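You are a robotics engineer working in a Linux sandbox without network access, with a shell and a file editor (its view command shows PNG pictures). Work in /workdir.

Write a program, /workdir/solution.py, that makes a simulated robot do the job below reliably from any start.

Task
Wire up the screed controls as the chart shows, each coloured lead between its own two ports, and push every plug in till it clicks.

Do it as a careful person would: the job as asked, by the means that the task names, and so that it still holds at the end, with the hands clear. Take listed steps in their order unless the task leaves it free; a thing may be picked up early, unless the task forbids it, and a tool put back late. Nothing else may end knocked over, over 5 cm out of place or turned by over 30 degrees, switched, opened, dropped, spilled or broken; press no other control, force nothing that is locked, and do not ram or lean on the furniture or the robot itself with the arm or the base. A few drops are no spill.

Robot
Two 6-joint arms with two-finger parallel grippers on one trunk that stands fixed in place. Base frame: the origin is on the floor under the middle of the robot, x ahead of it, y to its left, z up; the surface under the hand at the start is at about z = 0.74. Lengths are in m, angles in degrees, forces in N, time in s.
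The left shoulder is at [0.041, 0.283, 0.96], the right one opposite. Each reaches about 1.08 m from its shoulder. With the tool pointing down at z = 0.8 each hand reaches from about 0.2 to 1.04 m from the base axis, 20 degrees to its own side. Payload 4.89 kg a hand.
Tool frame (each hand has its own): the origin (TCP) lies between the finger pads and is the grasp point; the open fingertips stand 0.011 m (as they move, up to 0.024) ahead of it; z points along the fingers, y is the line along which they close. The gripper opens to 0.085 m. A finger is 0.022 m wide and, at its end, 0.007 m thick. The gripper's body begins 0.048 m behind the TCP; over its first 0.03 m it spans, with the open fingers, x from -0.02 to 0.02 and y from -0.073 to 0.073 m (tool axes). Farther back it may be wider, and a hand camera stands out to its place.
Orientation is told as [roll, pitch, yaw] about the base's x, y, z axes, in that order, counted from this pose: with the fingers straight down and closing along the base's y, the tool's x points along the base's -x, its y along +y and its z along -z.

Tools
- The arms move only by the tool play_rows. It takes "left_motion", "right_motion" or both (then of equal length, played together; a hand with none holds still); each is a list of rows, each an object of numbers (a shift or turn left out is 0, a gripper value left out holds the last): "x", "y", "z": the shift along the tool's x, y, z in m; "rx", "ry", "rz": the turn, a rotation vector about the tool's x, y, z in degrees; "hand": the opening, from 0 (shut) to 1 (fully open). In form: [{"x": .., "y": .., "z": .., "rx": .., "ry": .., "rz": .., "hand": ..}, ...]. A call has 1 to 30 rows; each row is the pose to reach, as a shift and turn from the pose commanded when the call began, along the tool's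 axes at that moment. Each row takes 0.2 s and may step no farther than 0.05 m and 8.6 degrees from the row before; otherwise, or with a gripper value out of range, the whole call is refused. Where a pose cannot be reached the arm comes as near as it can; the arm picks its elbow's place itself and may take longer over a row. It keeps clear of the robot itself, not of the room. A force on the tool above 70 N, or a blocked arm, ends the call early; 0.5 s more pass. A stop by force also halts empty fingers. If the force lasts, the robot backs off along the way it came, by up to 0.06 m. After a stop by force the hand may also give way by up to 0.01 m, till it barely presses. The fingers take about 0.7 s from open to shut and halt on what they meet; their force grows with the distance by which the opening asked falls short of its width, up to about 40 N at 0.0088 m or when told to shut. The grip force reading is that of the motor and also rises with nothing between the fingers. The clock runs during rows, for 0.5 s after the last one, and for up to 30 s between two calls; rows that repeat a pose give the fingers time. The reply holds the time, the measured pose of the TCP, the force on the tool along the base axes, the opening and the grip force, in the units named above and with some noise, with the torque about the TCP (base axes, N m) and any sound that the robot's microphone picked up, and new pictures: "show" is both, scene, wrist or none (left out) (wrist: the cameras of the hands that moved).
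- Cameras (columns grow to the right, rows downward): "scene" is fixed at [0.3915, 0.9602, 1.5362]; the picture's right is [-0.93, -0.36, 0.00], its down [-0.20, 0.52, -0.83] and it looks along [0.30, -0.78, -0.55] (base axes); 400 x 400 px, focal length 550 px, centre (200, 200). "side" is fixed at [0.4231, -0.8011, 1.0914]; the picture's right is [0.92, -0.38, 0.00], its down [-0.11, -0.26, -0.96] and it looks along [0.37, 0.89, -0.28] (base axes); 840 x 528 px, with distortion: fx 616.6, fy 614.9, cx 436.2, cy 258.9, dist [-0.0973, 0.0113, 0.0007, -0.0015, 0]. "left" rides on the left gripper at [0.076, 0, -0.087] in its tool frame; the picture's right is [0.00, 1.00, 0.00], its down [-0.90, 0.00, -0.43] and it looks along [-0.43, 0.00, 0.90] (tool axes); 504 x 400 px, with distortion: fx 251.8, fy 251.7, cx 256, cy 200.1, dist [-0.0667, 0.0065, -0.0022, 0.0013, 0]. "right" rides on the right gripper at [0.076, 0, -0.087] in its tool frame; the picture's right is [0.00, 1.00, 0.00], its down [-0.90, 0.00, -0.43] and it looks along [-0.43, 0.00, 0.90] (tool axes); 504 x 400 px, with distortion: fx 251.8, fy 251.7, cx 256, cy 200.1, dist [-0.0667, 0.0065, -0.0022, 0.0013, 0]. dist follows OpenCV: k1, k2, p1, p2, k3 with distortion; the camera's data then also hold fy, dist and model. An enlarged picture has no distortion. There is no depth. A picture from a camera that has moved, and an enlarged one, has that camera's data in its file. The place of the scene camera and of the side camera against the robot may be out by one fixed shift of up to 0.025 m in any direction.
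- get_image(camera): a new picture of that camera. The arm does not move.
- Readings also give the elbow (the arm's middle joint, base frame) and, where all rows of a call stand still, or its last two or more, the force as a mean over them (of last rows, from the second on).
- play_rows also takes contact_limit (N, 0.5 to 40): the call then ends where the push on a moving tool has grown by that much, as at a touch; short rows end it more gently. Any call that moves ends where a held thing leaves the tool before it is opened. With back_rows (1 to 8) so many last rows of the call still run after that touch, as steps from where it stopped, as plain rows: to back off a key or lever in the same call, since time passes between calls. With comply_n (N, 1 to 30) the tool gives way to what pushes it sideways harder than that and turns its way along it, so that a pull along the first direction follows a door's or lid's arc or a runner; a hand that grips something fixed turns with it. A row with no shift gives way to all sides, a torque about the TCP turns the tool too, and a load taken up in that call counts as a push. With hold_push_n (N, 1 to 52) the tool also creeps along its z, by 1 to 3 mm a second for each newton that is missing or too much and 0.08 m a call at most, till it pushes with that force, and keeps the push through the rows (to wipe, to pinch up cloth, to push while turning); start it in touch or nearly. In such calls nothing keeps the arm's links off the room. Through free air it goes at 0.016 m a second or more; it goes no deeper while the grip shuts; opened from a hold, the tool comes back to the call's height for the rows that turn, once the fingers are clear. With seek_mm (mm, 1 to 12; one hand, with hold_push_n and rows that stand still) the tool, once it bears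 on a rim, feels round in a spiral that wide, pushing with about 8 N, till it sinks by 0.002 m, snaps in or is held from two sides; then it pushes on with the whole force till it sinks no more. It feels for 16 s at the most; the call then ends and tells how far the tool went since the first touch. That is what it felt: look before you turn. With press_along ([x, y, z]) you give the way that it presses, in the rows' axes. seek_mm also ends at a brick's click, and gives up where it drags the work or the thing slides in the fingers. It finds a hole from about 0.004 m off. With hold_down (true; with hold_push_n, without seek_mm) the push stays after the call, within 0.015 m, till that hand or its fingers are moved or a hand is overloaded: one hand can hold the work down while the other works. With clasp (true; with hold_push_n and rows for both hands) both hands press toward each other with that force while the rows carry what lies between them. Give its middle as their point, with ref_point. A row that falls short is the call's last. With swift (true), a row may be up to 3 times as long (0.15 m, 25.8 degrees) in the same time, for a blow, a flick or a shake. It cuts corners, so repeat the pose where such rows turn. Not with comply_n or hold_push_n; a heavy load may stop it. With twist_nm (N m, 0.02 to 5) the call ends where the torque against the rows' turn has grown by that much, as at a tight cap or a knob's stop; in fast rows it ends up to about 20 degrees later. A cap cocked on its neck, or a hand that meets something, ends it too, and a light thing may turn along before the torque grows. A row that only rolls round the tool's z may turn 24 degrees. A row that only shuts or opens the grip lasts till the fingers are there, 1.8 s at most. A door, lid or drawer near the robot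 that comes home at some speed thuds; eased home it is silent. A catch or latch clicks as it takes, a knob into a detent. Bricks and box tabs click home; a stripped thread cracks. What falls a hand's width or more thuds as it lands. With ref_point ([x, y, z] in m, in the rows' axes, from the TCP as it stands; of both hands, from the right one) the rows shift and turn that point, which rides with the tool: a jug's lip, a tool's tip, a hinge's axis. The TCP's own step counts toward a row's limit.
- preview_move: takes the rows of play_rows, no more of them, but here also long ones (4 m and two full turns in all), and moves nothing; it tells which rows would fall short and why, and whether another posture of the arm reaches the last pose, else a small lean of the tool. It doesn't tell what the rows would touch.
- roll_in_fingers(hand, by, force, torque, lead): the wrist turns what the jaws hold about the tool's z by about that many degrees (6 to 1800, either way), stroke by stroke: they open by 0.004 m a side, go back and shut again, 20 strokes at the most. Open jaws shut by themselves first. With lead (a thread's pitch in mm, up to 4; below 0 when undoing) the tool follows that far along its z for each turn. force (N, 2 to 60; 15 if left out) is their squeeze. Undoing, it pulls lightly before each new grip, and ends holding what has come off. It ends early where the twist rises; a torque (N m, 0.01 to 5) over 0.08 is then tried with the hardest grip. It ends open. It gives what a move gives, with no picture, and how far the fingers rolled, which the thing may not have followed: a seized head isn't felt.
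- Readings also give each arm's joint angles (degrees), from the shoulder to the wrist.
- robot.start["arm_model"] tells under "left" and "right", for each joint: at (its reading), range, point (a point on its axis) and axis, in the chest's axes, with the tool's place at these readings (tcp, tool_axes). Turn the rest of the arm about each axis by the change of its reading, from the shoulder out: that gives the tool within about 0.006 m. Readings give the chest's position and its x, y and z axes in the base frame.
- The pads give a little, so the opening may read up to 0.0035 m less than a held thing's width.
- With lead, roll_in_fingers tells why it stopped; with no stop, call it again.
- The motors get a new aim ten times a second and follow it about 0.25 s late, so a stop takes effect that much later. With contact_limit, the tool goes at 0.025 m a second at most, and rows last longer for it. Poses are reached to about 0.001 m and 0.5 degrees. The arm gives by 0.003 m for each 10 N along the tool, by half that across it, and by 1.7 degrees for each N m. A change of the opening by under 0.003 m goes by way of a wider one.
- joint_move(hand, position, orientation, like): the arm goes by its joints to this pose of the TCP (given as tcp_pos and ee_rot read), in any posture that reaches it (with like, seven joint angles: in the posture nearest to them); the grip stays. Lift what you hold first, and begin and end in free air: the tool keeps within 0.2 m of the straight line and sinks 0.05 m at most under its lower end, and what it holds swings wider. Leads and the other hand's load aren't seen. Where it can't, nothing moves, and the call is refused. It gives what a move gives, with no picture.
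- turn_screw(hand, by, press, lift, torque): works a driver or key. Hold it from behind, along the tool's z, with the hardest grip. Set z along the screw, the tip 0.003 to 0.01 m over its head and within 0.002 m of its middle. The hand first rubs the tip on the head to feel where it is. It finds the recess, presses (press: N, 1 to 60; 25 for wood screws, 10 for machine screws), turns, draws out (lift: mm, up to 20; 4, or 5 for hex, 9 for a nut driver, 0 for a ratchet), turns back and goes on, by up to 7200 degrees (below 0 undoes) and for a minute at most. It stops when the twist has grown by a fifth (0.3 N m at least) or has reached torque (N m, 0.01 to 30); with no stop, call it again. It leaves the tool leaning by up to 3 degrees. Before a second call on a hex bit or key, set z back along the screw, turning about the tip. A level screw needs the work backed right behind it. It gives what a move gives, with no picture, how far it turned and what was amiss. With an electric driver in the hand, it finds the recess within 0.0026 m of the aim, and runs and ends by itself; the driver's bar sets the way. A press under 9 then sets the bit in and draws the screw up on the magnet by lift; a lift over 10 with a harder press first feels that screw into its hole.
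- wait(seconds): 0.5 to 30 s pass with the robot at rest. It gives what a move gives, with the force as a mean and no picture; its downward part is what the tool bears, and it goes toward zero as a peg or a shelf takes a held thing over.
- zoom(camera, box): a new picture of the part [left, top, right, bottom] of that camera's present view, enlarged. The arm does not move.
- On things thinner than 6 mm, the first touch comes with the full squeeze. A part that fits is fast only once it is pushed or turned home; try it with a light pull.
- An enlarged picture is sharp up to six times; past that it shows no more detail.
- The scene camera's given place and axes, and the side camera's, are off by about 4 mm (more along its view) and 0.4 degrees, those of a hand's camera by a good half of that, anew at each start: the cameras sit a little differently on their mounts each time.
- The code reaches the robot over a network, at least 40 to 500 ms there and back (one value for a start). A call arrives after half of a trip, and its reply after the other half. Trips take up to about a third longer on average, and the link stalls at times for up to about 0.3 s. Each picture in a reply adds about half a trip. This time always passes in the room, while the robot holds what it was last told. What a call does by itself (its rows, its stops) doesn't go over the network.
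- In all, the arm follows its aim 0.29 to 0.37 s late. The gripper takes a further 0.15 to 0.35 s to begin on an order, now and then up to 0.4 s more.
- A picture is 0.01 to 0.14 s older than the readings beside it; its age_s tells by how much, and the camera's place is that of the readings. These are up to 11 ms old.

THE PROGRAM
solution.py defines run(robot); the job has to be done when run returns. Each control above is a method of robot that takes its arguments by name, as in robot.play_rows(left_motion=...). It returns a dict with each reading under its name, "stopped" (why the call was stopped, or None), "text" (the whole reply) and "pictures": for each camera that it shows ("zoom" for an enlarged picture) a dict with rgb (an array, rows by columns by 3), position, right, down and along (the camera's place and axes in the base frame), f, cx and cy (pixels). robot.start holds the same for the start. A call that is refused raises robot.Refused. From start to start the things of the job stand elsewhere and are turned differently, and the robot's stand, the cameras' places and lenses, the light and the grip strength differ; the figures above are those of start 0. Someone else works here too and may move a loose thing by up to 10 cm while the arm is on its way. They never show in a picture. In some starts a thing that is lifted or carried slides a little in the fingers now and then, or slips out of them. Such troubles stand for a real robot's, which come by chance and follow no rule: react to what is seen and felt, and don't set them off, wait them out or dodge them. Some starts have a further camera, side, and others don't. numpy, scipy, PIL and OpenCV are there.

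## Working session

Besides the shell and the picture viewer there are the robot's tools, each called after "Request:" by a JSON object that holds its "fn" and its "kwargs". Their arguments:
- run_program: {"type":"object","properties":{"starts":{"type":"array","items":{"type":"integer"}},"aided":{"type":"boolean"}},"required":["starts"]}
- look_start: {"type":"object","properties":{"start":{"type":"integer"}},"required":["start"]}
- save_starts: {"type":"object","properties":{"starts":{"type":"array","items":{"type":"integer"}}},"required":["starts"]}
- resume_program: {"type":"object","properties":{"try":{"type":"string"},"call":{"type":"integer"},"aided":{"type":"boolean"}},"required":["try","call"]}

Start 0 reads:
clock: 0.0
left_tcp_pos: [0.5873, 0.2115, 1.0259]
left_ee_rot: [0.0, 0.0, 0.0]
left_force: [0.2, -0.1, 0.0]
left_wrist_torque: [0.02, 0.0, 0.01]
left_width: 0.0852
left_gripper_force: 0.1
left_joint angles: [7.9, 10.2, 0.0, 96.2, 106.4, 90.0, 7.9]
left_elbow: [0.1329, 0.4039, 1.3807]
right_tcp_pos: [0.5838, -0.3008, 1.0308]
right_ee_rot: [0.0, 0.0, 0.0]
right_force: [0.7, 0.2, 0.1]
right_wrist_torque: [0.03, -0.03, 0.0]
right_width: 0.0851
right_gripper_force: 0.3
right_joint angles: [-1.6, 6.0, 0.0, 100.3, 106.3, 90.0, -1.6]
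right_elbow: [0.1052, -0.4147, 1.3826]
chest position: [-0.0001, 0.0001, 0.9598]
chest axes: [[1.0, 0.0, 0.0], [0.0, 1.0, 0.0], [0.0, 0.0, 1.0]]
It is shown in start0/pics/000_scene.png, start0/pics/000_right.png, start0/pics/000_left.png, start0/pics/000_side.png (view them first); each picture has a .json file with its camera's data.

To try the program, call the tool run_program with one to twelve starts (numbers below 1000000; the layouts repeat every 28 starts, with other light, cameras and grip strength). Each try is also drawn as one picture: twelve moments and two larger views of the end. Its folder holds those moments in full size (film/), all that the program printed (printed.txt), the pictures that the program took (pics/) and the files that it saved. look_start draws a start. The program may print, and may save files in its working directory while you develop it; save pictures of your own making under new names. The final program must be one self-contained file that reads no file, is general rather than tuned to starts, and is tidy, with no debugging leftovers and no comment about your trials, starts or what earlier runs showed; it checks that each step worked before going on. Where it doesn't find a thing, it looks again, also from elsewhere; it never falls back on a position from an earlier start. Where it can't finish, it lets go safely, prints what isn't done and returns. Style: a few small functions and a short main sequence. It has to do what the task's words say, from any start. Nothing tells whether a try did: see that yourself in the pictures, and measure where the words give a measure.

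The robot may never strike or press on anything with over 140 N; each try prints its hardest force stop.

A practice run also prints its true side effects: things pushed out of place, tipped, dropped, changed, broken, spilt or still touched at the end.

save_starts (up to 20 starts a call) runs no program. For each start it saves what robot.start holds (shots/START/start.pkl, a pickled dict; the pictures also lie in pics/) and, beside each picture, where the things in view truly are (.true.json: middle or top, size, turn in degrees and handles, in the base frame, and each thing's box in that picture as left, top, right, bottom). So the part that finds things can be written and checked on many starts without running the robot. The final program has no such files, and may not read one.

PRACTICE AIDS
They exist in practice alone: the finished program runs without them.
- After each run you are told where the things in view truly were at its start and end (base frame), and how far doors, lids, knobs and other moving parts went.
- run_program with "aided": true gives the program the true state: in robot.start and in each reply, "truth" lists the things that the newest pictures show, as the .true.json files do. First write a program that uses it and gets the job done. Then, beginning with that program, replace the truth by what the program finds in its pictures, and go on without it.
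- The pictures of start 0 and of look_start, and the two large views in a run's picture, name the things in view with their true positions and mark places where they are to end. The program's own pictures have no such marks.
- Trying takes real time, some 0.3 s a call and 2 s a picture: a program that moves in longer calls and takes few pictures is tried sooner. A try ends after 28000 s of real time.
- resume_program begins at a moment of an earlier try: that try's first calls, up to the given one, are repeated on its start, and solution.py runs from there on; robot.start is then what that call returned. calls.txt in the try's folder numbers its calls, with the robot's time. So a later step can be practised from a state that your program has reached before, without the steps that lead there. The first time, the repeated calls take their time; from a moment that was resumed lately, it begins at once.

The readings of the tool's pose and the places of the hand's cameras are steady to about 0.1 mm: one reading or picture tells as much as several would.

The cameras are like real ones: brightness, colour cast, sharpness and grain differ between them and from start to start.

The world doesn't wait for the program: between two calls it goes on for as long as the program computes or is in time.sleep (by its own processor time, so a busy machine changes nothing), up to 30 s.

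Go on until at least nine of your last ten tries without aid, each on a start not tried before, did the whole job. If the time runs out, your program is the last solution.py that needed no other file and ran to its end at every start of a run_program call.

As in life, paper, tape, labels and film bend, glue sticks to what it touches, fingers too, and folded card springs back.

```bash
cd /workdir; ls -laR . | head -60; for f in start0/pics/*.json; do echo $f; cat $f; echo; done; nproc; free -g; python3 -c "import cv2, scipy, numpy; print(cv2.__version__, scipy.__version__, numpy.__version__)"; pip list 2>/dev/null
```

```text
.:
total 16
drwxr-xr-x  4 agent agent 4096 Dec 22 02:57 .
drwxr-xr-x 22 root  root  4096 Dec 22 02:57 ..
drwxr-xr-x  2 agent agent 4096 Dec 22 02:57 pics
drwxr-xr-x  3 agent agent 4096 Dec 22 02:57 start0

./pics:
total 8
drwxr-xr-x 2 agent agent 4096 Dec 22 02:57 .
drwxr-xr-x 4 agent agent 4096 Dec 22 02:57 ..

./start0:
total 12
drwxr-xr-x 3 agent agent 4096 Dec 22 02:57 .
drwxr-xr-x 4 agent agent 4096 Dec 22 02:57 ..
drwxr-xr-x 2 agent agent 4096 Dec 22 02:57 pics

./start0/pics:
total 1312
drwxr-xr-x 2 agent agent   4096 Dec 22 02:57 .
drwxr-xr-x 3 agent agent   4096 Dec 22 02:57 ..
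-rw-r--r-- 1 agent agent    275 Jan  1  1970 000_left.json
-rw-r--r-- 1 agent agent 248577 Jan  1  1970 000_left.png
-rw-r--r-- 1 agent agent    277 Jan  1  1970 000_right.json
-rw-r--r-- 1 agent agent 240765 Jan  1  1970 000_right.png
-rw-r--r-- 1 agent agent    198 Jan  1  1970 000_scene.json
-rw-r--r-- 1 agent agent 256978 Jan  1  1970 000_scene.png
-rw-r--r-- 1 agent agent    277 Jan  1  1970 000_side.json
-rw-r--r-- 1 agent agent 567071 Jan  1  1970 000_side.png
start0/pics/000_left.json
{"position": [0.5121, 0.212, 1.1126], "right": [-0.0002, 1.0, -0.0004], "down": [0.9026, 0.0003, 0.4306], "along": [0.4306, -0.0004, -0.9026], "f": 251.8, "cx": 256.0, "cy": 200.1, "fy": 251.7, "dist": [-0.0667, 0.0065, -0.0022, 0.0013, 0], "model": "radial", "age_s": 0.053}
start0/pics/000_right.json
{"position": [0.5083, -0.3008, 1.1187], "right": [0.0004, 1.0, -0.0003], "down": [0.9026, -0.0002, 0.4304], "along": [0.4304, -0.0005, -0.9026], "f": 251.8, "cx": 256.0, "cy": 200.1, "fy": 251.7, "dist": [-0.0667, 0.0065, -0.0022, 0.0013, 0], "model": "radial", "age_s": 0.025}
start0/pics/000_scene.json
{"position": [0.3915, 0.9602, 1.5362], "right": [-0.9332, -0.3593, 0.0], "down": [-0.1993, 0.5175, -0.8322], "along": [0.299, -0.7766, -0.5545], "f": 549.5, "cx": 200.0, "cy": 200.0, "age_s": 0.067}
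start0/pics/000_side.json
{"position": [0.4231, -0.8011, 1.0914], "right": [0.9233, -0.384, 0.0], "down": [-0.1068, -0.2568, -0.9606], "along": [0.3688, 0.8869, -0.2781], "f": 616.6, "cx": 436.2, "cy": 258.9, "fy": 614.9, "dist": [-0.0973, 0.0113, 0.0007, -0.0015, 0], "model": "radial", "age_s": 0.075}
2
               total        used        free      shared  buff/cache   available
Mem:               3           0           3           0           0           3
Swap:              0           0           0
4.12.0 1.16.1 2.3.5
```

View /workdir/start0/pics/000_scene.png

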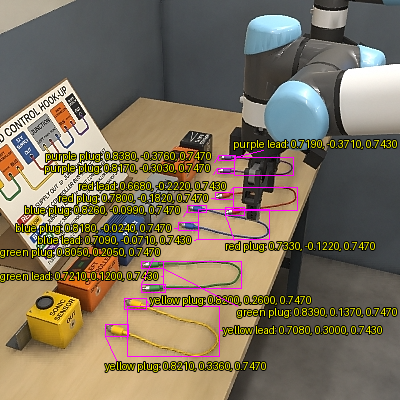

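View /workdir/start0/pics/000_right.png

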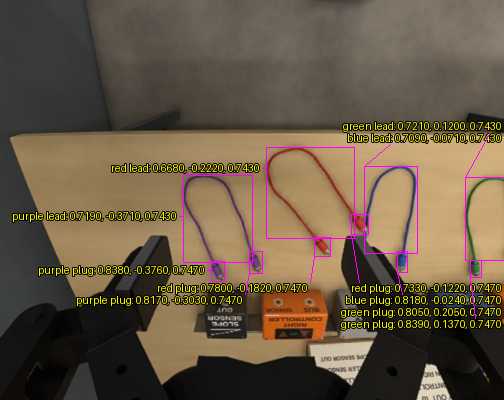

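View /workdir/start0/pics/000_left.png

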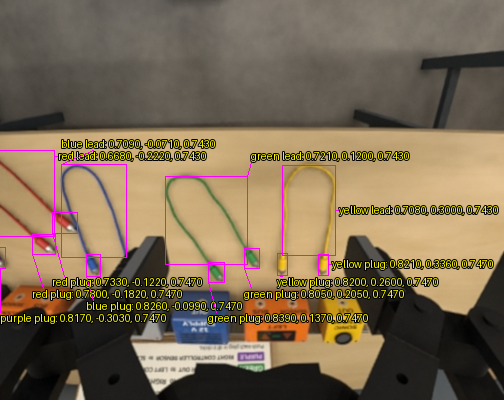

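View /workdir/start0/pics/000_side.png

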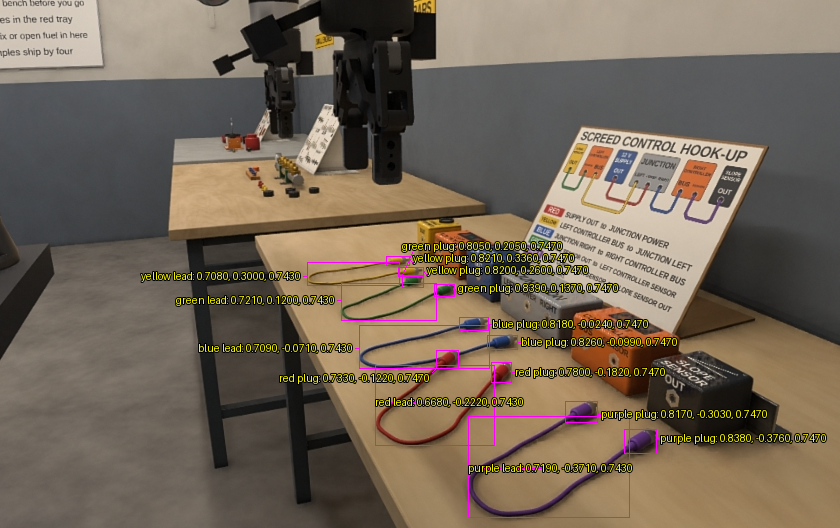

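Request:
{"fn": "save_starts", "kwargs": {"starts": [0,1,2,3,4,5,6,7,8,9,10,11,12,13,14,15,16,17,18,19]}}

```text
shots/0: start.pkl, pics/000_scene.true.json, pics/000_right.true.json, pics/000_left.true.json, pics/000_side.true.json
shots/1: start.pkl, pics/000_scene.true.json, pics/000_right.true.json, pics/000_left.true.json, pics/000_side.true.json
shots/2: start.pkl, pics/000_scene.true.json, pics/000_right.true.json, pics/000_left.true.json, pics/000_side.true.json
shots/3: start.pkl, pics/000_scene.true.json, pics/000_right.true.json, pics/000_left.true.json, pics/000_side.true.json
shots/4: start.pkl, pics/000_scene.true.json, pics/000_right.true.json, pics/000_left.true.json, pics/000_side.true.json
shots/5: start.pkl, pics/000_scene.true.json, pics/000_right.true.json, pics/000_left.true.json, pics/000_side.true.json
shots/6: start.pkl, pics/000_scene.true.json, pics/000_right.true.json, pics/000_left.true.json, pics/000_side.true.json
shots/7: start.pkl, pics/000_scene.true.json, pics/000_right.true.json, pics/000_left.true.json, pics/000_side.true.json
shots/8: start.pkl, pics/000_scene.true.json, pics/000_right.true.json, pics/000_left.true.json, pics/000_side.true.json
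shots/9: start.pkl, pics/000_scene.true.json, pics/000_right.true.json, pics/000_left.true.json, pics/000_side.true.json
shots/10: start.pkl, pics/000_scene.true.json, pics/000_right.true.json, pics/000_left.true.json, pics/000_side.true.json
shots/11: start.pkl, pics/000_scene.true.json, pics/000_right.true.json, pics/000_left.true.json, pics/000_side.true.json
shots/12: start.pkl, pics/000_scene.true.json, pics/000_right.true.json, pics/000_left.true.json, pics/000_side.true.json
shots/13: start.pkl, pics/000_scene.true.json, pics/000_right.true.json, pics/000_left.true.json, pics/000_side.true.json
shots/14: start.pkl, pics/000_scene.true.json, pics/000_right.true.json, pics/000_left.true.json, pics/000_side.true.json
shots/15: start.pkl, pics/000_scene.true.json, pics/000_right.true.json, pics/000_left.true.json, pics/000_side.true.json
shots/16: start.pkl, pics/000_scene.true.json, pics/000_right.true.json, pics/000_left.true.json, pics/000_side.true.json
shots/17: start.pkl, pics/000_scene.true.json, pics/000_right.true.json, pics/000_left.true.json, pics/000_side.true.json
shots/18: start.pkl, pics/000_scene.true.json, pics/000_right.true.json, pics/000_left.true.json, pics/000_side.true.json
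shots/19: start.pkl, pics/000_scene.true.json, pics/000_right.true.json, pics/000_left.true.json, pics/000_side.true.json
```

Request:
{"fn": "look_start", "kwargs": {"start": 1}}

```text
clock: 0.0
left_tcp_pos: [0.6542, 0.3728, 1.0901]
left_ee_rot: [0.0, 0.0, 0.0]
left_force: [1.2, 0.1, 0.4]
left_wrist_torque: [0.01, -0.01, -0.01]
left_width: 0.0854
left_gripper_force: 0.0
left_joint angles: [-8.5, 12.4, 0.0, 83.9, 96.3, 90.0, -8.5]
left_elbow: [0.1512, 0.4267, 1.3771]
right_tcp_pos: [0.604, -0.2019, 1.0343]
right_ee_rot: [0.0, 0.0, 0.0]
right_force: [-1.5, -0.8, -0.4]
right_wrist_torque: [-0.02, 0.02, 0.01]
right_width: 0.0852
right_gripper_force: 0.1
right_joint angles: [8.6, 12.4, 0.0, 92.2, 104.6, 90.0, 8.6]
right_elbow: [0.1505, -0.3998, 1.3774]
chest position: [0.0001, 0.0, 0.96]
chest axes: [[1.0, 0.0, 0.0], [0.0, 1.0, 0.0], [0.0, 0.0, 1.0]]
pictures: runs/002_start1/pics/000_scene.png, runs/002_start1/pics/000_right.png, runs/002_start1/pics/000_left.png, runs/002_start1/pics/000_side.png
```

Request:
{"fn": "save_starts", "kwargs": {"starts": [20,21,22,23,24,25,26,27,28,29,30,56]}}

```text
shots/20: start.pkl, pics/000_scene.true.json, pics/000_right.true.json, pics/000_left.true.json, pics/000_side.true.json
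shots/21: start.pkl, pics/000_scene.true.json, pics/000_right.true.json, pics/000_left.true.json, pics/000_side.true.json
shots/22: start.pkl, pics/000_scene.true.json, pics/000_right.true.json, pics/000_left.true.json, pics/000_side.true.json
shots/23: start.pkl, pics/000_scene.true.json, pics/000_right.true.json, pics/000_left.true.json, pics/000_side.true.json
shots/24: start.pkl, pics/000_scene.true.json, pics/000_right.true.json, pics/000_left.true.json, pics/000_side.true.json
shots/25: start.pkl, pics/000_scene.true.json, pics/000_right.true.json, pics/000_left.true.json, pics/000_side.true.json
shots/26: start.pkl, pics/000_scene.true.json, pics/000_right.true.json, pics/000_left.true.json, pics/000_side.true.json
shots/27: start.pkl, pics/000_scene.true.json, pics/000_right.true.json, pics/000_left.true.json, pics/000_side.true.json
shots/28: start.pkl, pics/000_scene.true.json, pics/000_right.true.json, pics/000_left.true.json, pics/000_side.true.json
shots/29: start.pkl, pics/000_scene.true.json, pics/000_right.true.json, pics/000_left.true.json, pics/000_side.true.json
shots/30: start.pkl, pics/000_scene.true.json, pics/000_right.true.json, pics/000_left.true.json, pics/000_side.true.json
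shots/56: start.pkl, pics/000_scene.true.json, pics/000_right.true.json, pics/000_left.true.json, pics/000_side.true.json
```

```bash
cd /workdir; ls -R shots/0; cat shots/0/pics/000_side.true.json; echo; python3 -c "
import pickle
s=pickle.load(open('shots/0/start.pkl','rb'))
for k,v in s.items():
    if k=='pictures':
        for c,p in v.items(): print(c,{a:(b if a!='rgb' else b.shape) for a,b in p.items()})
    else: print(k,':',v)
"
```

```text
shots/0:
pics
start.pkl

shots/0/pics:
000_left.json
000_left.png
000_left.true.json
000_right.json
000_right.png
000_right.true.json
000_scene.json
000_scene.png
000_scene.true.json
000_side.json
000_side.png
000_side.true.json
{"time_s": 0.0, "things": [{"name": "red lead", "centre": [0.668, -0.222, 0.743], "corners": [[0.603, -0.235, 0.742], [0.633, -0.283, 0.742], [0.762, -0.196, 0.747], [0.715, -0.136, 0.747]], "top_z": 0.747, "box": [375, 365, 494, 445]}, {"name": "red plug", "centre": [0.733, -0.122, 0.747], "size": [0.015, 0.015, 0.05], "yaw": -52.0, "tilt": 90, "foot_top_z": [0.74, 0.755], "box": [436, 350, 458, 368]}, {"name": "red plug", "centre": [0.78, -0.182, 0.747], "size": [0.015, 0.015, 0.05], "yaw": -52.0, "tilt": 90, "foot_top_z": [0.74, 0.755], "box": [491, 362, 511, 382]}, {"name": "yellow lead", "centre": [0.708, 0.3, 0.743], "corners": [[0.645, 0.326, 0.742], [0.638, 0.277, 0.742], [0.798, 0.261, 0.747], [0.799, 0.337, 0.747]], "top_z": 0.747, "box": [307, 262, 399, 285]}, {"name": "yellow plug", "centre": [0.821, 0.336, 0.747], "size": [0.015, 0.015, 0.05], "yaw": -91.0, "tilt": 90, "foot_top_z": [0.74, 0.755], "box": [386, 256, 409, 265]}, {"name": "yellow plug", "centre": [0.82, 0.26, 0.747], "size": [0.015, 0.015, 0.05], "yaw": -91.0, "tilt": 90, "foot_top_z": [0.74, 0.755], "box": [398, 267, 423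, 276]}, {"name": "blue lead", "centre": [0.709, -0.071, 0.743], "corners": [[0.638, -0.054, 0.742], [0.645, -0.099, 0.742], [0.804, -0.102, 0.747], [0.795, -0.027, 0.747]], "top_z": 0.747, "box": [359, 325, 489, 368]}, {"name": "blue plug", "centre": [0.818, -0.024, 0.747], "size": [0.015, 0.015, 0.05], "yaw": -84.0, "tilt": 90, "foot_top_z": [0.74, 0.755], "box": [459, 317, 488, 330]}, {"name": "blue plug", "centre": [0.826, -0.099, 0.747], "size": [0.015, 0.015, 0.05], "yaw": -84.0, "tilt": 90, "foot_top_z": [0.74, 0.755], "box": [487, 335, 517, 349]}, {"name": "green lead", "centre": [0.721, 0.12, 0.743], "corners": [[0.653, 0.12, 0.742], [0.67, 0.069, 0.742], [0.819, 0.127, 0.747], [0.785, 0.195, 0.747]], "top_z": 0.747, "box": [341, 283, 436, 320]}, {"name": "green plug", "centre": [0.805, 0.205, 0.747], "size": [0.015, 0.015, 0.05], "yaw": -63.0, "tilt": 90, "foot_top_z": [0.74, 0.755], "box": [402, 275, 423, 287]}, {"name": "green plug", "centre": [0.839, 0.137, 0.747], "size": [0.015, 0.015, 0.05], "yaw": -63.0, "tilt": 90, "foot_top_z": [0.74, 0.755], "box": [434, 284, 454, 296]}, {"name": "purple lead", "centre": [0.719, -0.371, 0.743], "corners": [[0.652, -0.364, 0.742], [0.658, -0.413, 0.742], [0.816, -0.383, 0.747], [0.795, -0.309, 0.747]], "top_z": 0.747, "box": [468, 416, 629, 517]}, {"name": "purple plug", "centre": [0.817, -0.303, 0.747], "size": [0.015, 0.015, 0.05], "yaw": -74.0, "tilt": 90, "foot_top_z": [0.74, 0.755], "box": [565, 401, 597, 422]}, {"name": "purple plug", "centre": [0.838, -0.376, 0.747], "size": [0.015, 0.015, 0.05], "yaw": -74.0, "tilt": 90, "foot_top_z": [0.74, 0.755], "box": [624, 429, 656, 453]}]}
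stopped : None
text : clock: 0.0
left_tcp_pos: [0.5873, 0.2115, 1.0259]
left_ee_rot: [0.0, 0.0, 0.0]
left_force: [0.2, -0.1, 0.0]
left_wrist_torque: [0.02, 0.0, 0.01]
left_width: 0.0852
left_gripper_force: 0.1
left_joint angles: [7.9, 10.2, 0.0, 96.2, 106.4, 90.0, 7.9]
left_elbow: [0.1329, 0.4039, 1.3807]
right_tcp_pos: [0.5838, -0.3008, 1.0308]
right_ee_rot: [0.0, 0.0, 0.0]
right_force: [0.7, 0.2, 0.1]
right_wrist_torque: [0.03, -0.03, 0.0]
right_width: 0.0851
right_gripper_force: 0.3
right_joint angles: [-1.6, 6.0, 0.0, 100.3, 106.3, 90.0, -1.6]
right_elbow: [0.1052, -0.4147, 1.3826]
chest position: [-0.0001, 0.0001, 0.9598]
chest axes: [[1.0, 0.0, 0.0], [0.0, 1.0, 0.0], [0.0, 0.0, 1.0]]
clock : 0.0
left_tcp_pos : [0.5873, 0.2115, 1.0259]
left_ee_rot : [0.0, 0.0, 0.0]
left_force : [0.2, -0.1, 0.0]
left_wrist_torque : [0.02, 0.0, 0.01]
left_width : 0.0852
left_gripper_force : 0.1
left_joint angles : [7.9, 10.2, 0.0, 96.2, 106.4, 90.0, 7.9]
left_elbow : [0.1329, 0.4039, 1.3807]
right_tcp_pos : [0.5838, -0.3008, 1.0308]
right_ee_rot : [0.0, 0.0, 0.0]
right_force : [0.7, 0.2, 0.1]
right_wrist_torque : [0.03, -0.03, 0.0]
right_width : 0.0851
right_gripper_force : 0.3
right_joint angles : [-1.6, 6.0, 0.0, 100.3, 106.3, 90.0, -1.6]
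right_elbow : [0.1052, -0.4147, 1.3826]
chest position : [-0.0001, 0.0001, 0.9598]
chest axes : [[1.0, 0.0, 0.0], [0.0, 1.0, 0.0], [0.0, 0.0, 1.0]]
scene {'position': array([0.3915, 0.9602, 1.5362]), 'right': array([-0.9332, -0.3593,  0.    ]), 'down': array([-0.1993,  0.5175, -0.8322]), 'along': array([ 0.299 , -0.7766, -0.5545]), 'f': 549.5, 'cx': 200.0, 'cy': 200.0, 'age_s': 0.067, 'rgb': (400, 400, 3)}
right {'position': array([ 0.5083, -0.3008,  1.1187]), 'right': array([ 4.e-04,  1.e+00, -3.e-04]), 'down': array([ 9.026e-01, -2.000e-04,  4.304e-01]), 'along': array([ 4.304e-01, -5.000e-04, -9.026e-01]), 'f': 251.8, 'cx': 256.0, 'cy': 200.1, 'fy': 251.7, 'dist': array([-0.0667,  0.0065, -0.0022,  0.0013,  0.    ]), 'model': 'radial', 'age_s': 0.025, 'rgb': (400, 504, 3)}
left {'position': array([0.5121, 0.212 , 1.1126]), 'right': array([-2.e-04,  1.e+00, -4.e-04]), 'down': array([9.026e-01, 3.000e-04, 4.306e-01]), 'along': array([ 4.306e-01, -4.000e-04, -9.026e-01]), 'f': 251.8, 'cx': 256.0, 'cy': 200.1, 'fy': 251.7, 'dist': array([-0.0667,  0.0065, -0.0022,  0.0013,  0.    ]), 'model': 'radial', 'age_s': 0.053, 'rgb': (400, 504, 3)}
side {'position': array([ 0.4231, -0.8011,  1.0914]), 'right': array([ 0.9233, -0.384 ,  0.    ]), 'down': array([-0.1068, -0.2568, -0.9606]), 'along': array([ 0.3688,  0.8869, -0.2781]), 'f': 616.6, 'cx': 436.2, 'cy': 258.9, 'fy': 614.9, 'dist': array([-0.0973,  0.0113,  0.0007, -0.0015,  0.    ]), 'model': 'radial', 'age_s': 0.075, 'rgb': (528, 840, 3)}
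arm_model : {'left': {'at': [7.89, 10.16, 0.0, 96.21, 106.38, 89.98, 7.91], 'range': [[-170.0, 170.0], [-95.0, 112.0], [0.0, 0.0], [2.0, 164.0], [-66.0, 273.0], [-170.0, 170.0], [-175.0, 175.0]], 'point': [[0.06, 0.42, 0.0], [0.0411, 0.2833, 0.0], [0.0411, 0.2833, 0.0], [0.1333, 0.4028, 0.4183], [0.5059, 0.3511, 0.3078], [0.4884, 0.2253, 0.3078], [0.5875, 0.2116, 0.2079]], 'axis': [[0.0, 0.0, -1.0], [0.1373, 0.9905, 0.0], [0.0, 0.0, 0.0], [0.1373, 0.9905, 0.0], [-0.1373, -0.9905, 0.0], [0.9905, -0.1373, 0.0002], [-0.0002, 0.0003, 1.0]], 'slides': [False, False, False, False, False, False, False], 'tcp': [0.5875, 0.2115, 0.0658], 'tool_axes': [[-1.0, -0.0003, -0.0002], [-0.0003, 1.0, -0.0003], [0.0002, -0.0003, -1.0]]}, 'right': {'at': [-1.61, 5.96, 0.0, 100.31, 106.26, 90.0, -1.6], 'range': [[-170.0, 170.0], [-95.0, 112.0], [0.0, 0.0], [2.0, 164.0], [-66.0, 273.0], [-170.0, 170.0], [-175.0, 175.0]], 'point': [[0.06, -0.42, 0.0], [0.0639, -0.2821, 0.0], [0.0639, -0.2821, 0.0], [0.1043, -0.4142, 0.4227], [0.4805, -0.4248, 0.3129], [0.484, -0.2978, 0.3129], [0.584, -0.3006, 0.2129]], 'axis': [[0.0, 0.0, 1.0], [0.028, 0.9996, 0.0], [0.0, 0.0, 0.0], [0.028, 0.9996, 0.0], [-0.028, -0.9996, 0.0], [-0.9996, 0.028, 0.0001], [-0.0001, 0.0, -1.0]], 'slides': [False, False, False, False, False, False, False], 'tcp': [0.584, -0.3006, 0.0708], 'tool_axes': [[-1.0, 0.0, 0.0001], [0.0, 1.0, 0.0], [-0.0001, 0.0, -1.0]]}}
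```

View /workdir/shots/0/pics/000_side.png

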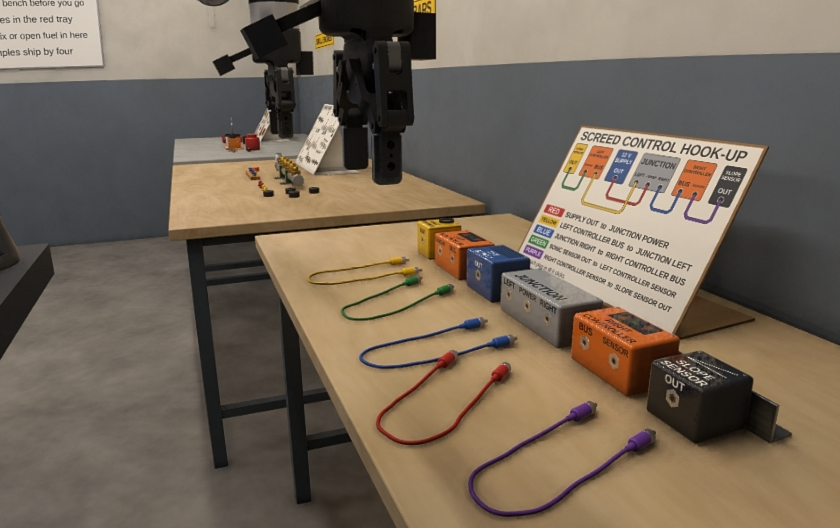

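```bash
cd /workdir; mkdir -p dev; cat > dev/mont.py <<'E'
import sys,cv2,numpy as np,os
def mont(ims,cols,labels=None):
    h=max(i.shape[0] for i in ims); w=max(i.shape[1] for i in ims)
    rows=(len(ims)+cols-1)//cols
    o=np.zeros((rows*h,cols*w,3),np.uint8)
    for k,i in enumerate(ims):
        i=i.copy()
        if labels: cv2.putText(i,str(labels[k]),(4,18),0,0.6,(0,255,255),2)
        o[k//cols*h:k//cols*h+i.shape[0],k%cols*w:k%cols*w+i.shape[1]]=i
    return o
if __name__=='__main__':
    out,cols=sys.argv[1],int(sys.argv[2])
    fs=sys.argv[3:]
    cv2.imwrite(out,mont([cv2.imread(f) for f in fs],cols,[os.path.basename(f)[:-4] for f in fs]))
E
python3 - <<'E'
import sys; sys.path.insert(0,'/workdir/dev')
from mont import *
for n,r in enumerate([range(1,7),range(7,13),range(13,19),range(19,25),[25,26,27,28,29,56]]):
    cv2.imwrite(f'/workdir/dev/side{n}.png',mont([cv2.imread(f'/workdir/shots/{i}/pics/000_side.png') for i in r],2,list(r)))
E
```

```text
(no output)
```

View /workdir/dev/side0.png

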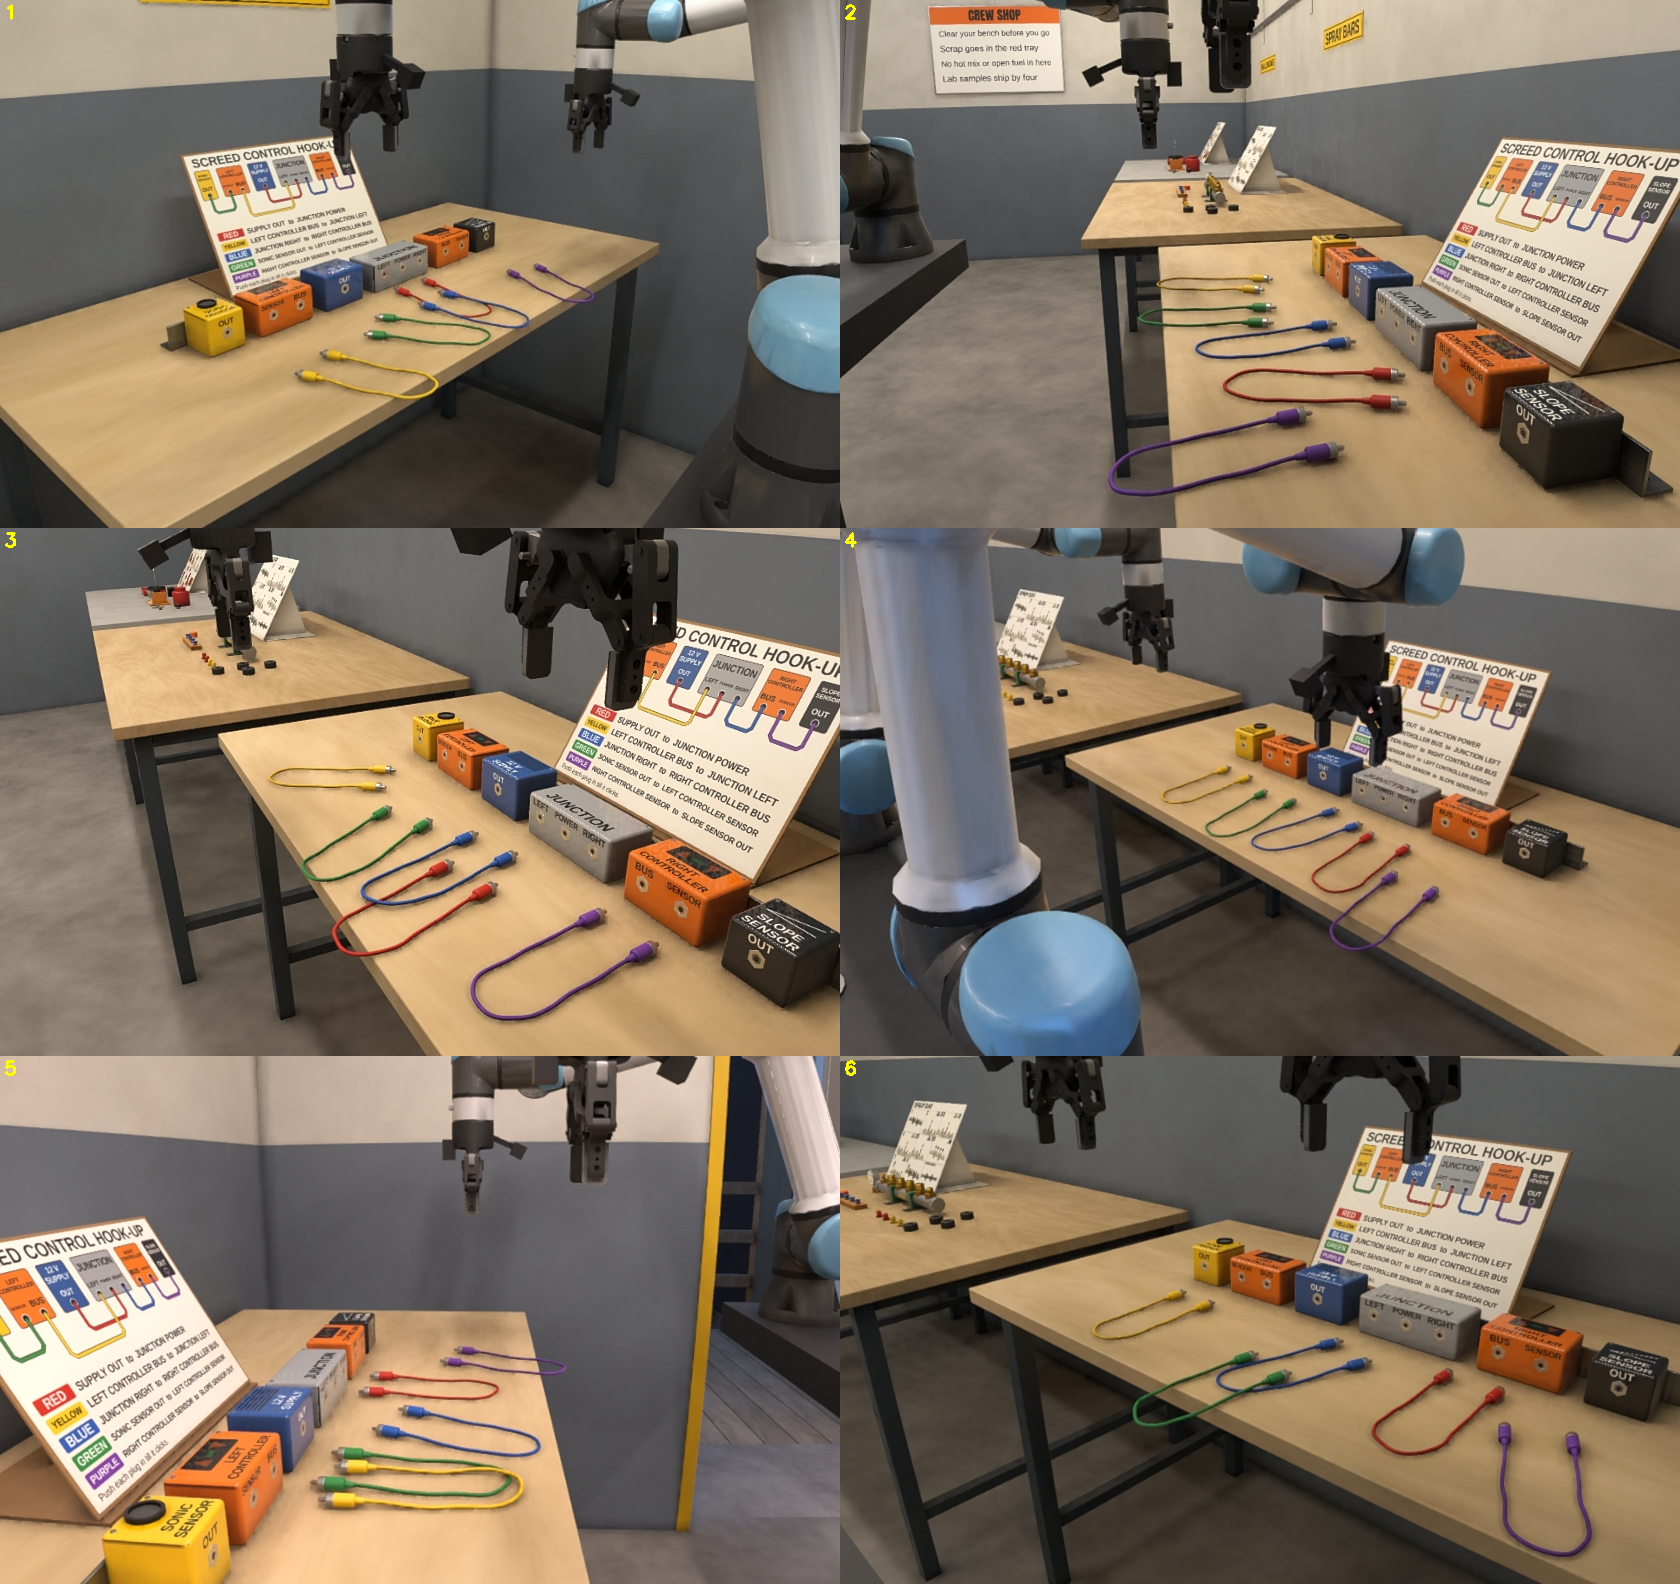

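View /workdir/dev/side1.png

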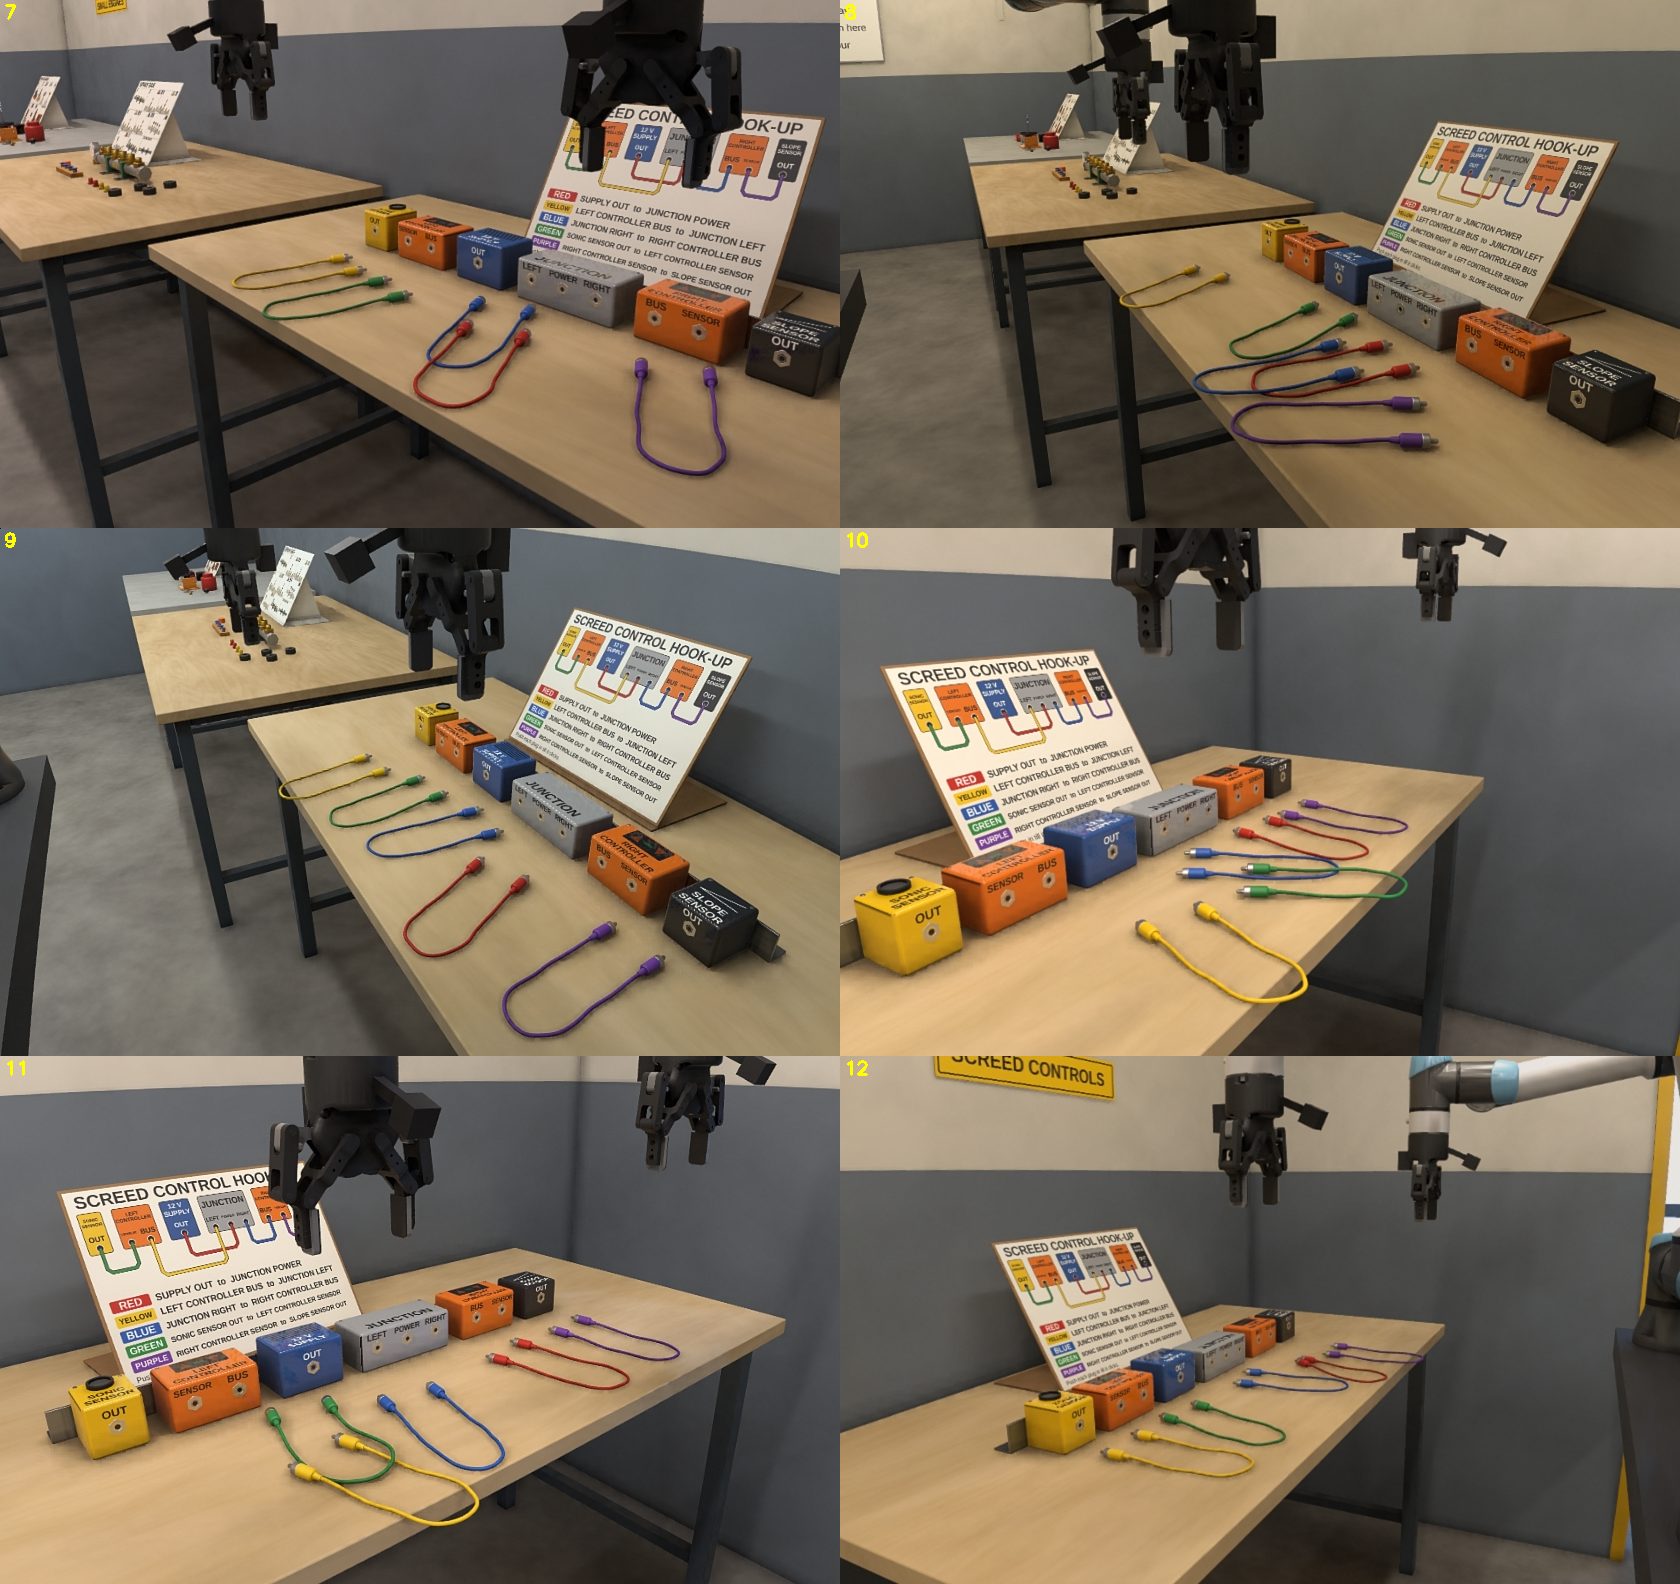

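```bash
cd /workdir; python3 - <<'E'
import sys; sys.path.insert(0,'/workdir/dev')
from mont import *
r=range(13,29)
m=mont([cv2.resize(cv2.imread(f'/workdir/shots/{i}/pics/000_side.png'),(560,352),interpolation=cv2.INTER_AREA) for i in list(r)+[29,56]],3,list(r)+[29,56])
cv2.imwrite('/workdir/dev/side2.png',m)
import json,pickle
for s in list(range(31))+[56]:
    th={}
    for c in ['scene','left','right','side']:
        for t in json.load(open(f'shots/{s}/pics/000_{c}.true.json'))['things']:
            th[(t['name'],tuple(t['centre']))]=t
    st=pickle.load(open(f'shots/{s}/start.pkl','rb'))
    out=[]
    for col in ['yellow','green','blue','red','purple']:
        ps=[t for (n,_),t in th.items() if n==col+' plug']
        m=np.mean([p['centre'] for p in ps],0)
        out.append(f"{col[0]}{len(ps)} {m[0]:.2f},{m[1]:+.2f},{max(p['centre'][2] for p in ps):.3f} {ps[0]['yaw']+90:+.0f}")
    print(s,' | '.join(out), set(n for n,_ in th if 'plug' not in n and 'lead' not in n) or '', st['left_tcp_pos'][2], st['chest position'][2], st['pictures']['left']['f'])
E
```

```text
0 y2 0.82,+0.30,0.747 -1 | g2 0.82,+0.17,0.747 +27 | b2 0.82,-0.06,0.747 +6 | r2 0.76,-0.15,0.747 +38 | p2 0.83,-0.34,0.747 +16  1.0259 0.9598 251.8
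1 y2 0.73,+0.42,0.747 +19 | g2 0.76,+0.25,0.747 +30 | b2 0.76,+0.09,0.748 +5 | r2 0.84,+0.06,0.747 -6 | p2 0.72,-0.17,0.747 -20  1.0901 0.96 251.8
2 y2 0.75,+0.24,0.747 -22 | g2 0.73,+0.06,0.747 -15 | b2 0.81,-0.05,0.747 +3 | r2 0.83,-0.23,0.747 -21 | p2 0.71,-0.32,0.747 +9  1.0163 0.9601 251.8
3 y2 0.77,+0.30,0.747 -36 | g2 0.74,+0.14,0.747 +27 | b2 0.80,+0.00,0.747 +12 | r2 0.73,-0.05,0.747 +16 | p2 0.83,-0.23,0.747 +6  1.0353 0.96 251.8
4 y2 0.80,+0.30,0.747 +1 | g2 0.77,+0.14,0.747 +10 | b2 0.80,-0.02,0.747 -11 | r2 0.79,-0.14,0.747 +7 | p2 0.70,-0.26,0.747 +7  1.0277 0.96 251.8
5 y2 0.82,+0.19,0.747 +1 | g2 0.83,+0.15,0.747 -2 | b2 0.78,+0.01,0.747 -19 | r2 0.84,-0.14,0.747 -2 | p2 0.72,-0.30,0.747 -16  1.0768 0.9599 251.8
6 y2 0.80,+0.32,0.747 -2 | g2 0.69,+0.05,0.748 -11 | b2 0.80,-0.01,0.747 -23 | r2 0.83,-0.19,0.747 -2 | p2 0.76,-0.31,0.747 +23  1.0559 0.96 251.8
7 y2 0.78,+0.31,0.747 -18 | g2 0.76,+0.17,0.747 -15 | b2 0.83,+0.00,0.747 +22 | r2 0.76,-0.05,0.748 +26 | p2 0.83,-0.27,0.747 +30  1.0172 0.96 251.8
8 y2 0.73,+0.41,0.747 +25 | g2 0.83,+0.14,0.747 +21 | b2 0.75,-0.01,0.747 +0 | r2 0.81,-0.03,0.747 -8 | p2 0.74,-0.17,0.747 -31  1.0072 0.96 251.8
9 y2 0.74,+0.30,0.747 +7 | g2 0.79,+0.16,0.747 +7 | b2 0.82,+0.01,0.747 -6 | r2 0.77,-0.12,0.747 +25 | p2 0.83,-0.33,0.747 +7  1.0617 0.9598 251.8
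10 y2 0.73,+0.23,0.747 -21 | g2 0.71,+0.09,0.747 +28 | b2 0.81,+0.08,0.747 +28 | r2 0.82,-0.10,0.747 -8 | p2 0.81,-0.22,0.747 +0  1.0613 0.96 251.8
11 y2 0.72,+0.24,0.747 +18 | g2 0.83,+0.21,0.747 -14 | b2 0.78,+0.08,0.747 -9 | r2 0.80,-0.14,0.747 +15 | p2 0.81,-0.30,0.747 +9  1.0326 0.96 251.8
12 y2 0.82,+0.35,0.747 +4 | g2 0.82,+0.20,0.747 -10 | b2 0.82,-0.02,0.747 +11 | r2 0.77,-0.17,0.747 -25 | p2 0.74,-0.29,0.747 +7  1.1011 0.9602 251.8
13 y2 0.78,+0.14,0.747 -1 | g2 0.84,+0.10,0.747 -3 | b2 0.77,-0.03,0.747 +7 | r2 0.83,-0.17,0.747 +11 | p2 0.76,-0.32,0.747 +18  1.0371 0.96 251.8
14 y2 0.72,+0.39,0.748 -6 | g2 0.81,+0.28,0.747 -27 | b2 0.83,+0.02,0.747 +10 | r2 0.75,-0.04,0.748 +13 | p2 0.80,-0.25,0.747 -25  1.0728 0.9601 251.8
15 y2 0.78,+0.21,0.747 -31 | g2 0.75,+0.01,0.747 -2 | b2 0.82,-0.11,0.747 -26 | r2 0.80,-0.25,0.747 +21 | p2 0.80,-0.41,0.748 +213  1.0657 0.96 251.8
16 y2 0.71,+0.20,0.748 +20 | g2 0.80,+0.12,0.747 -1 | b2 0.78,+0.01,0.747 -1 | r2 0.80,-0.17,0.747 +13 | p2 0.71,-0.25,0.748 -7  1.103 0.9599 251.8
17 y2 0.80,+0.31,0.747 -18 | g2 0.78,+0.16,0.747 +37 | b2 0.79,-0.02,0.747 -8 | r2 0.81,-0.17,0.747 +22 | p2 0.69,-0.19,0.748 +3  1.0028 0.96 251.8
18 y2 0.73,+0.19,0.748 -7 | g2 0.81,+0.16,0.747 +8 | b2 0.81,+0.01,0.747 +18 | r2 0.77,-0.15,0.747 -37 | p2 0.83,-0.34,0.747 -30  1.101 0.96 251.8
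19 y2 0.69,+0.25,0.747 -25 | g2 0.68,+0.03,0.748 +18 | b2 0.78,-0.03,0.747 +12 | r2 0.77,-0.15,0.747 +21 | p2 0.81,-0.34,0.747 -2  1.0963 0.9601 251.8
20 y2 0.81,+0.31,0.747 -34 | g2 0.72,+0.12,0.747 +36 | b2 0.76,-0.01,0.747 -6 | r2 0.76,-0.14,0.747 -11 | p2 0.81,-0.29,0.747 +17  1.0566 0.9598 251.8
21 y2 0.83,+0.30,0.747 +3 | g2 0.75,+0.08,0.747 +14 | b2 0.83,-0.04,0.747 -18 | r2 0.75,-0.18,0.747 +26 | p2 0.82,-0.40,0.747 +5  1.102 0.96 251.8
22 y2 0.75,+0.42,0.747 -22 | g2 0.73,+0.24,0.747 +22 | b2 0.76,+0.11,0.748 +3 | r2 0.80,-0.03,0.747 -24 | p2 0.82,-0.25,0.747 -20  1.0364 0.96 251.8
23 y2 0.68,+0.19,0.747 +8 | g2 0.76,+0.13,0.747 +2 | b2 0.78,+0.01,0.747 -11 | r2 0.81,-0.15,0.747 +17 | p2 0.81,-0.27,0.747 +20  1.094 0.9601 251.8
24 y2 0.78,+0.34,0.747 +14 | g2 0.82,+0.18,0.747 +2 | b2 0.78,+0.02,0.747 +29 | r2 0.75,-0.10,0.747 +15 | p2 0.83,-0.21,0.747 +2  1.0961 0.9598 251.8
25 y2 0.73,+0.26,0.747 +16 | g2 0.73,+0.11,0.747 -8 | b2 0.82,+0.02,0.747 -6 | r2 0.80,-0.15,0.747 +18 | p2 0.79,-0.28,0.747 +5  1.0947 0.9601 251.8
26 y2 0.69,+0.25,0.747 -16 | g2 0.71,+0.10,0.747 +31 | b2 0.80,-0.02,0.747 +14 | r2 0.82,-0.18,0.747 +26 | p2 0.82,-0.32,0.747 +18  1.0972 0.96 251.8
27 y2 0.75,+0.24,0.747 +3 | g2 0.70,+0.07,0.747 -31 | b2 0.78,-0.01,0.747 +1 | r2 0.84,-0.17,0.747 +1 | p2 0.77,-0.37,0.747 +16  1.0226 0.96 251.8
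28 y2 0.82,+0.30,0.747 -1 | g2 0.82,+0.17,0.747 +27 | b2 0.82,-0.06,0.747 +6 | r2 0.76,-0.15,0.747 +38 | p2 0.83,-0.34,0.747 +16  1.0801 0.9599 251.8
29 y2 0.73,+0.42,0.747 +19 | g2 0.76,+0.25,0.747 +30 | b2 0.76,+0.09,0.748 +5 | r2 0.84,+0.06,0.747 -6 | p2 0.72,-0.17,0.747 -20  1.0437 0.96 251.8
30 y2 0.75,+0.24,0.747 -22 | g2 0.73,+0.06,0.747 -15 | b2 0.81,-0.05,0.747 +3 | r2 0.83,-0.23,0.747 -21 | p2 0.71,-0.32,0.747 +9  1.0948 0.9601 251.8
56 y2 0.82,+0.30,0.747 -1 | g2 0.82,+0.17,0.747 +27 | b2 0.82,-0.06,0.747 +6 | r2 0.76,-0.15,0.747 +38 | p2 0.83,-0.34,0.747 +16  1.0566 0.9601 251.8
```

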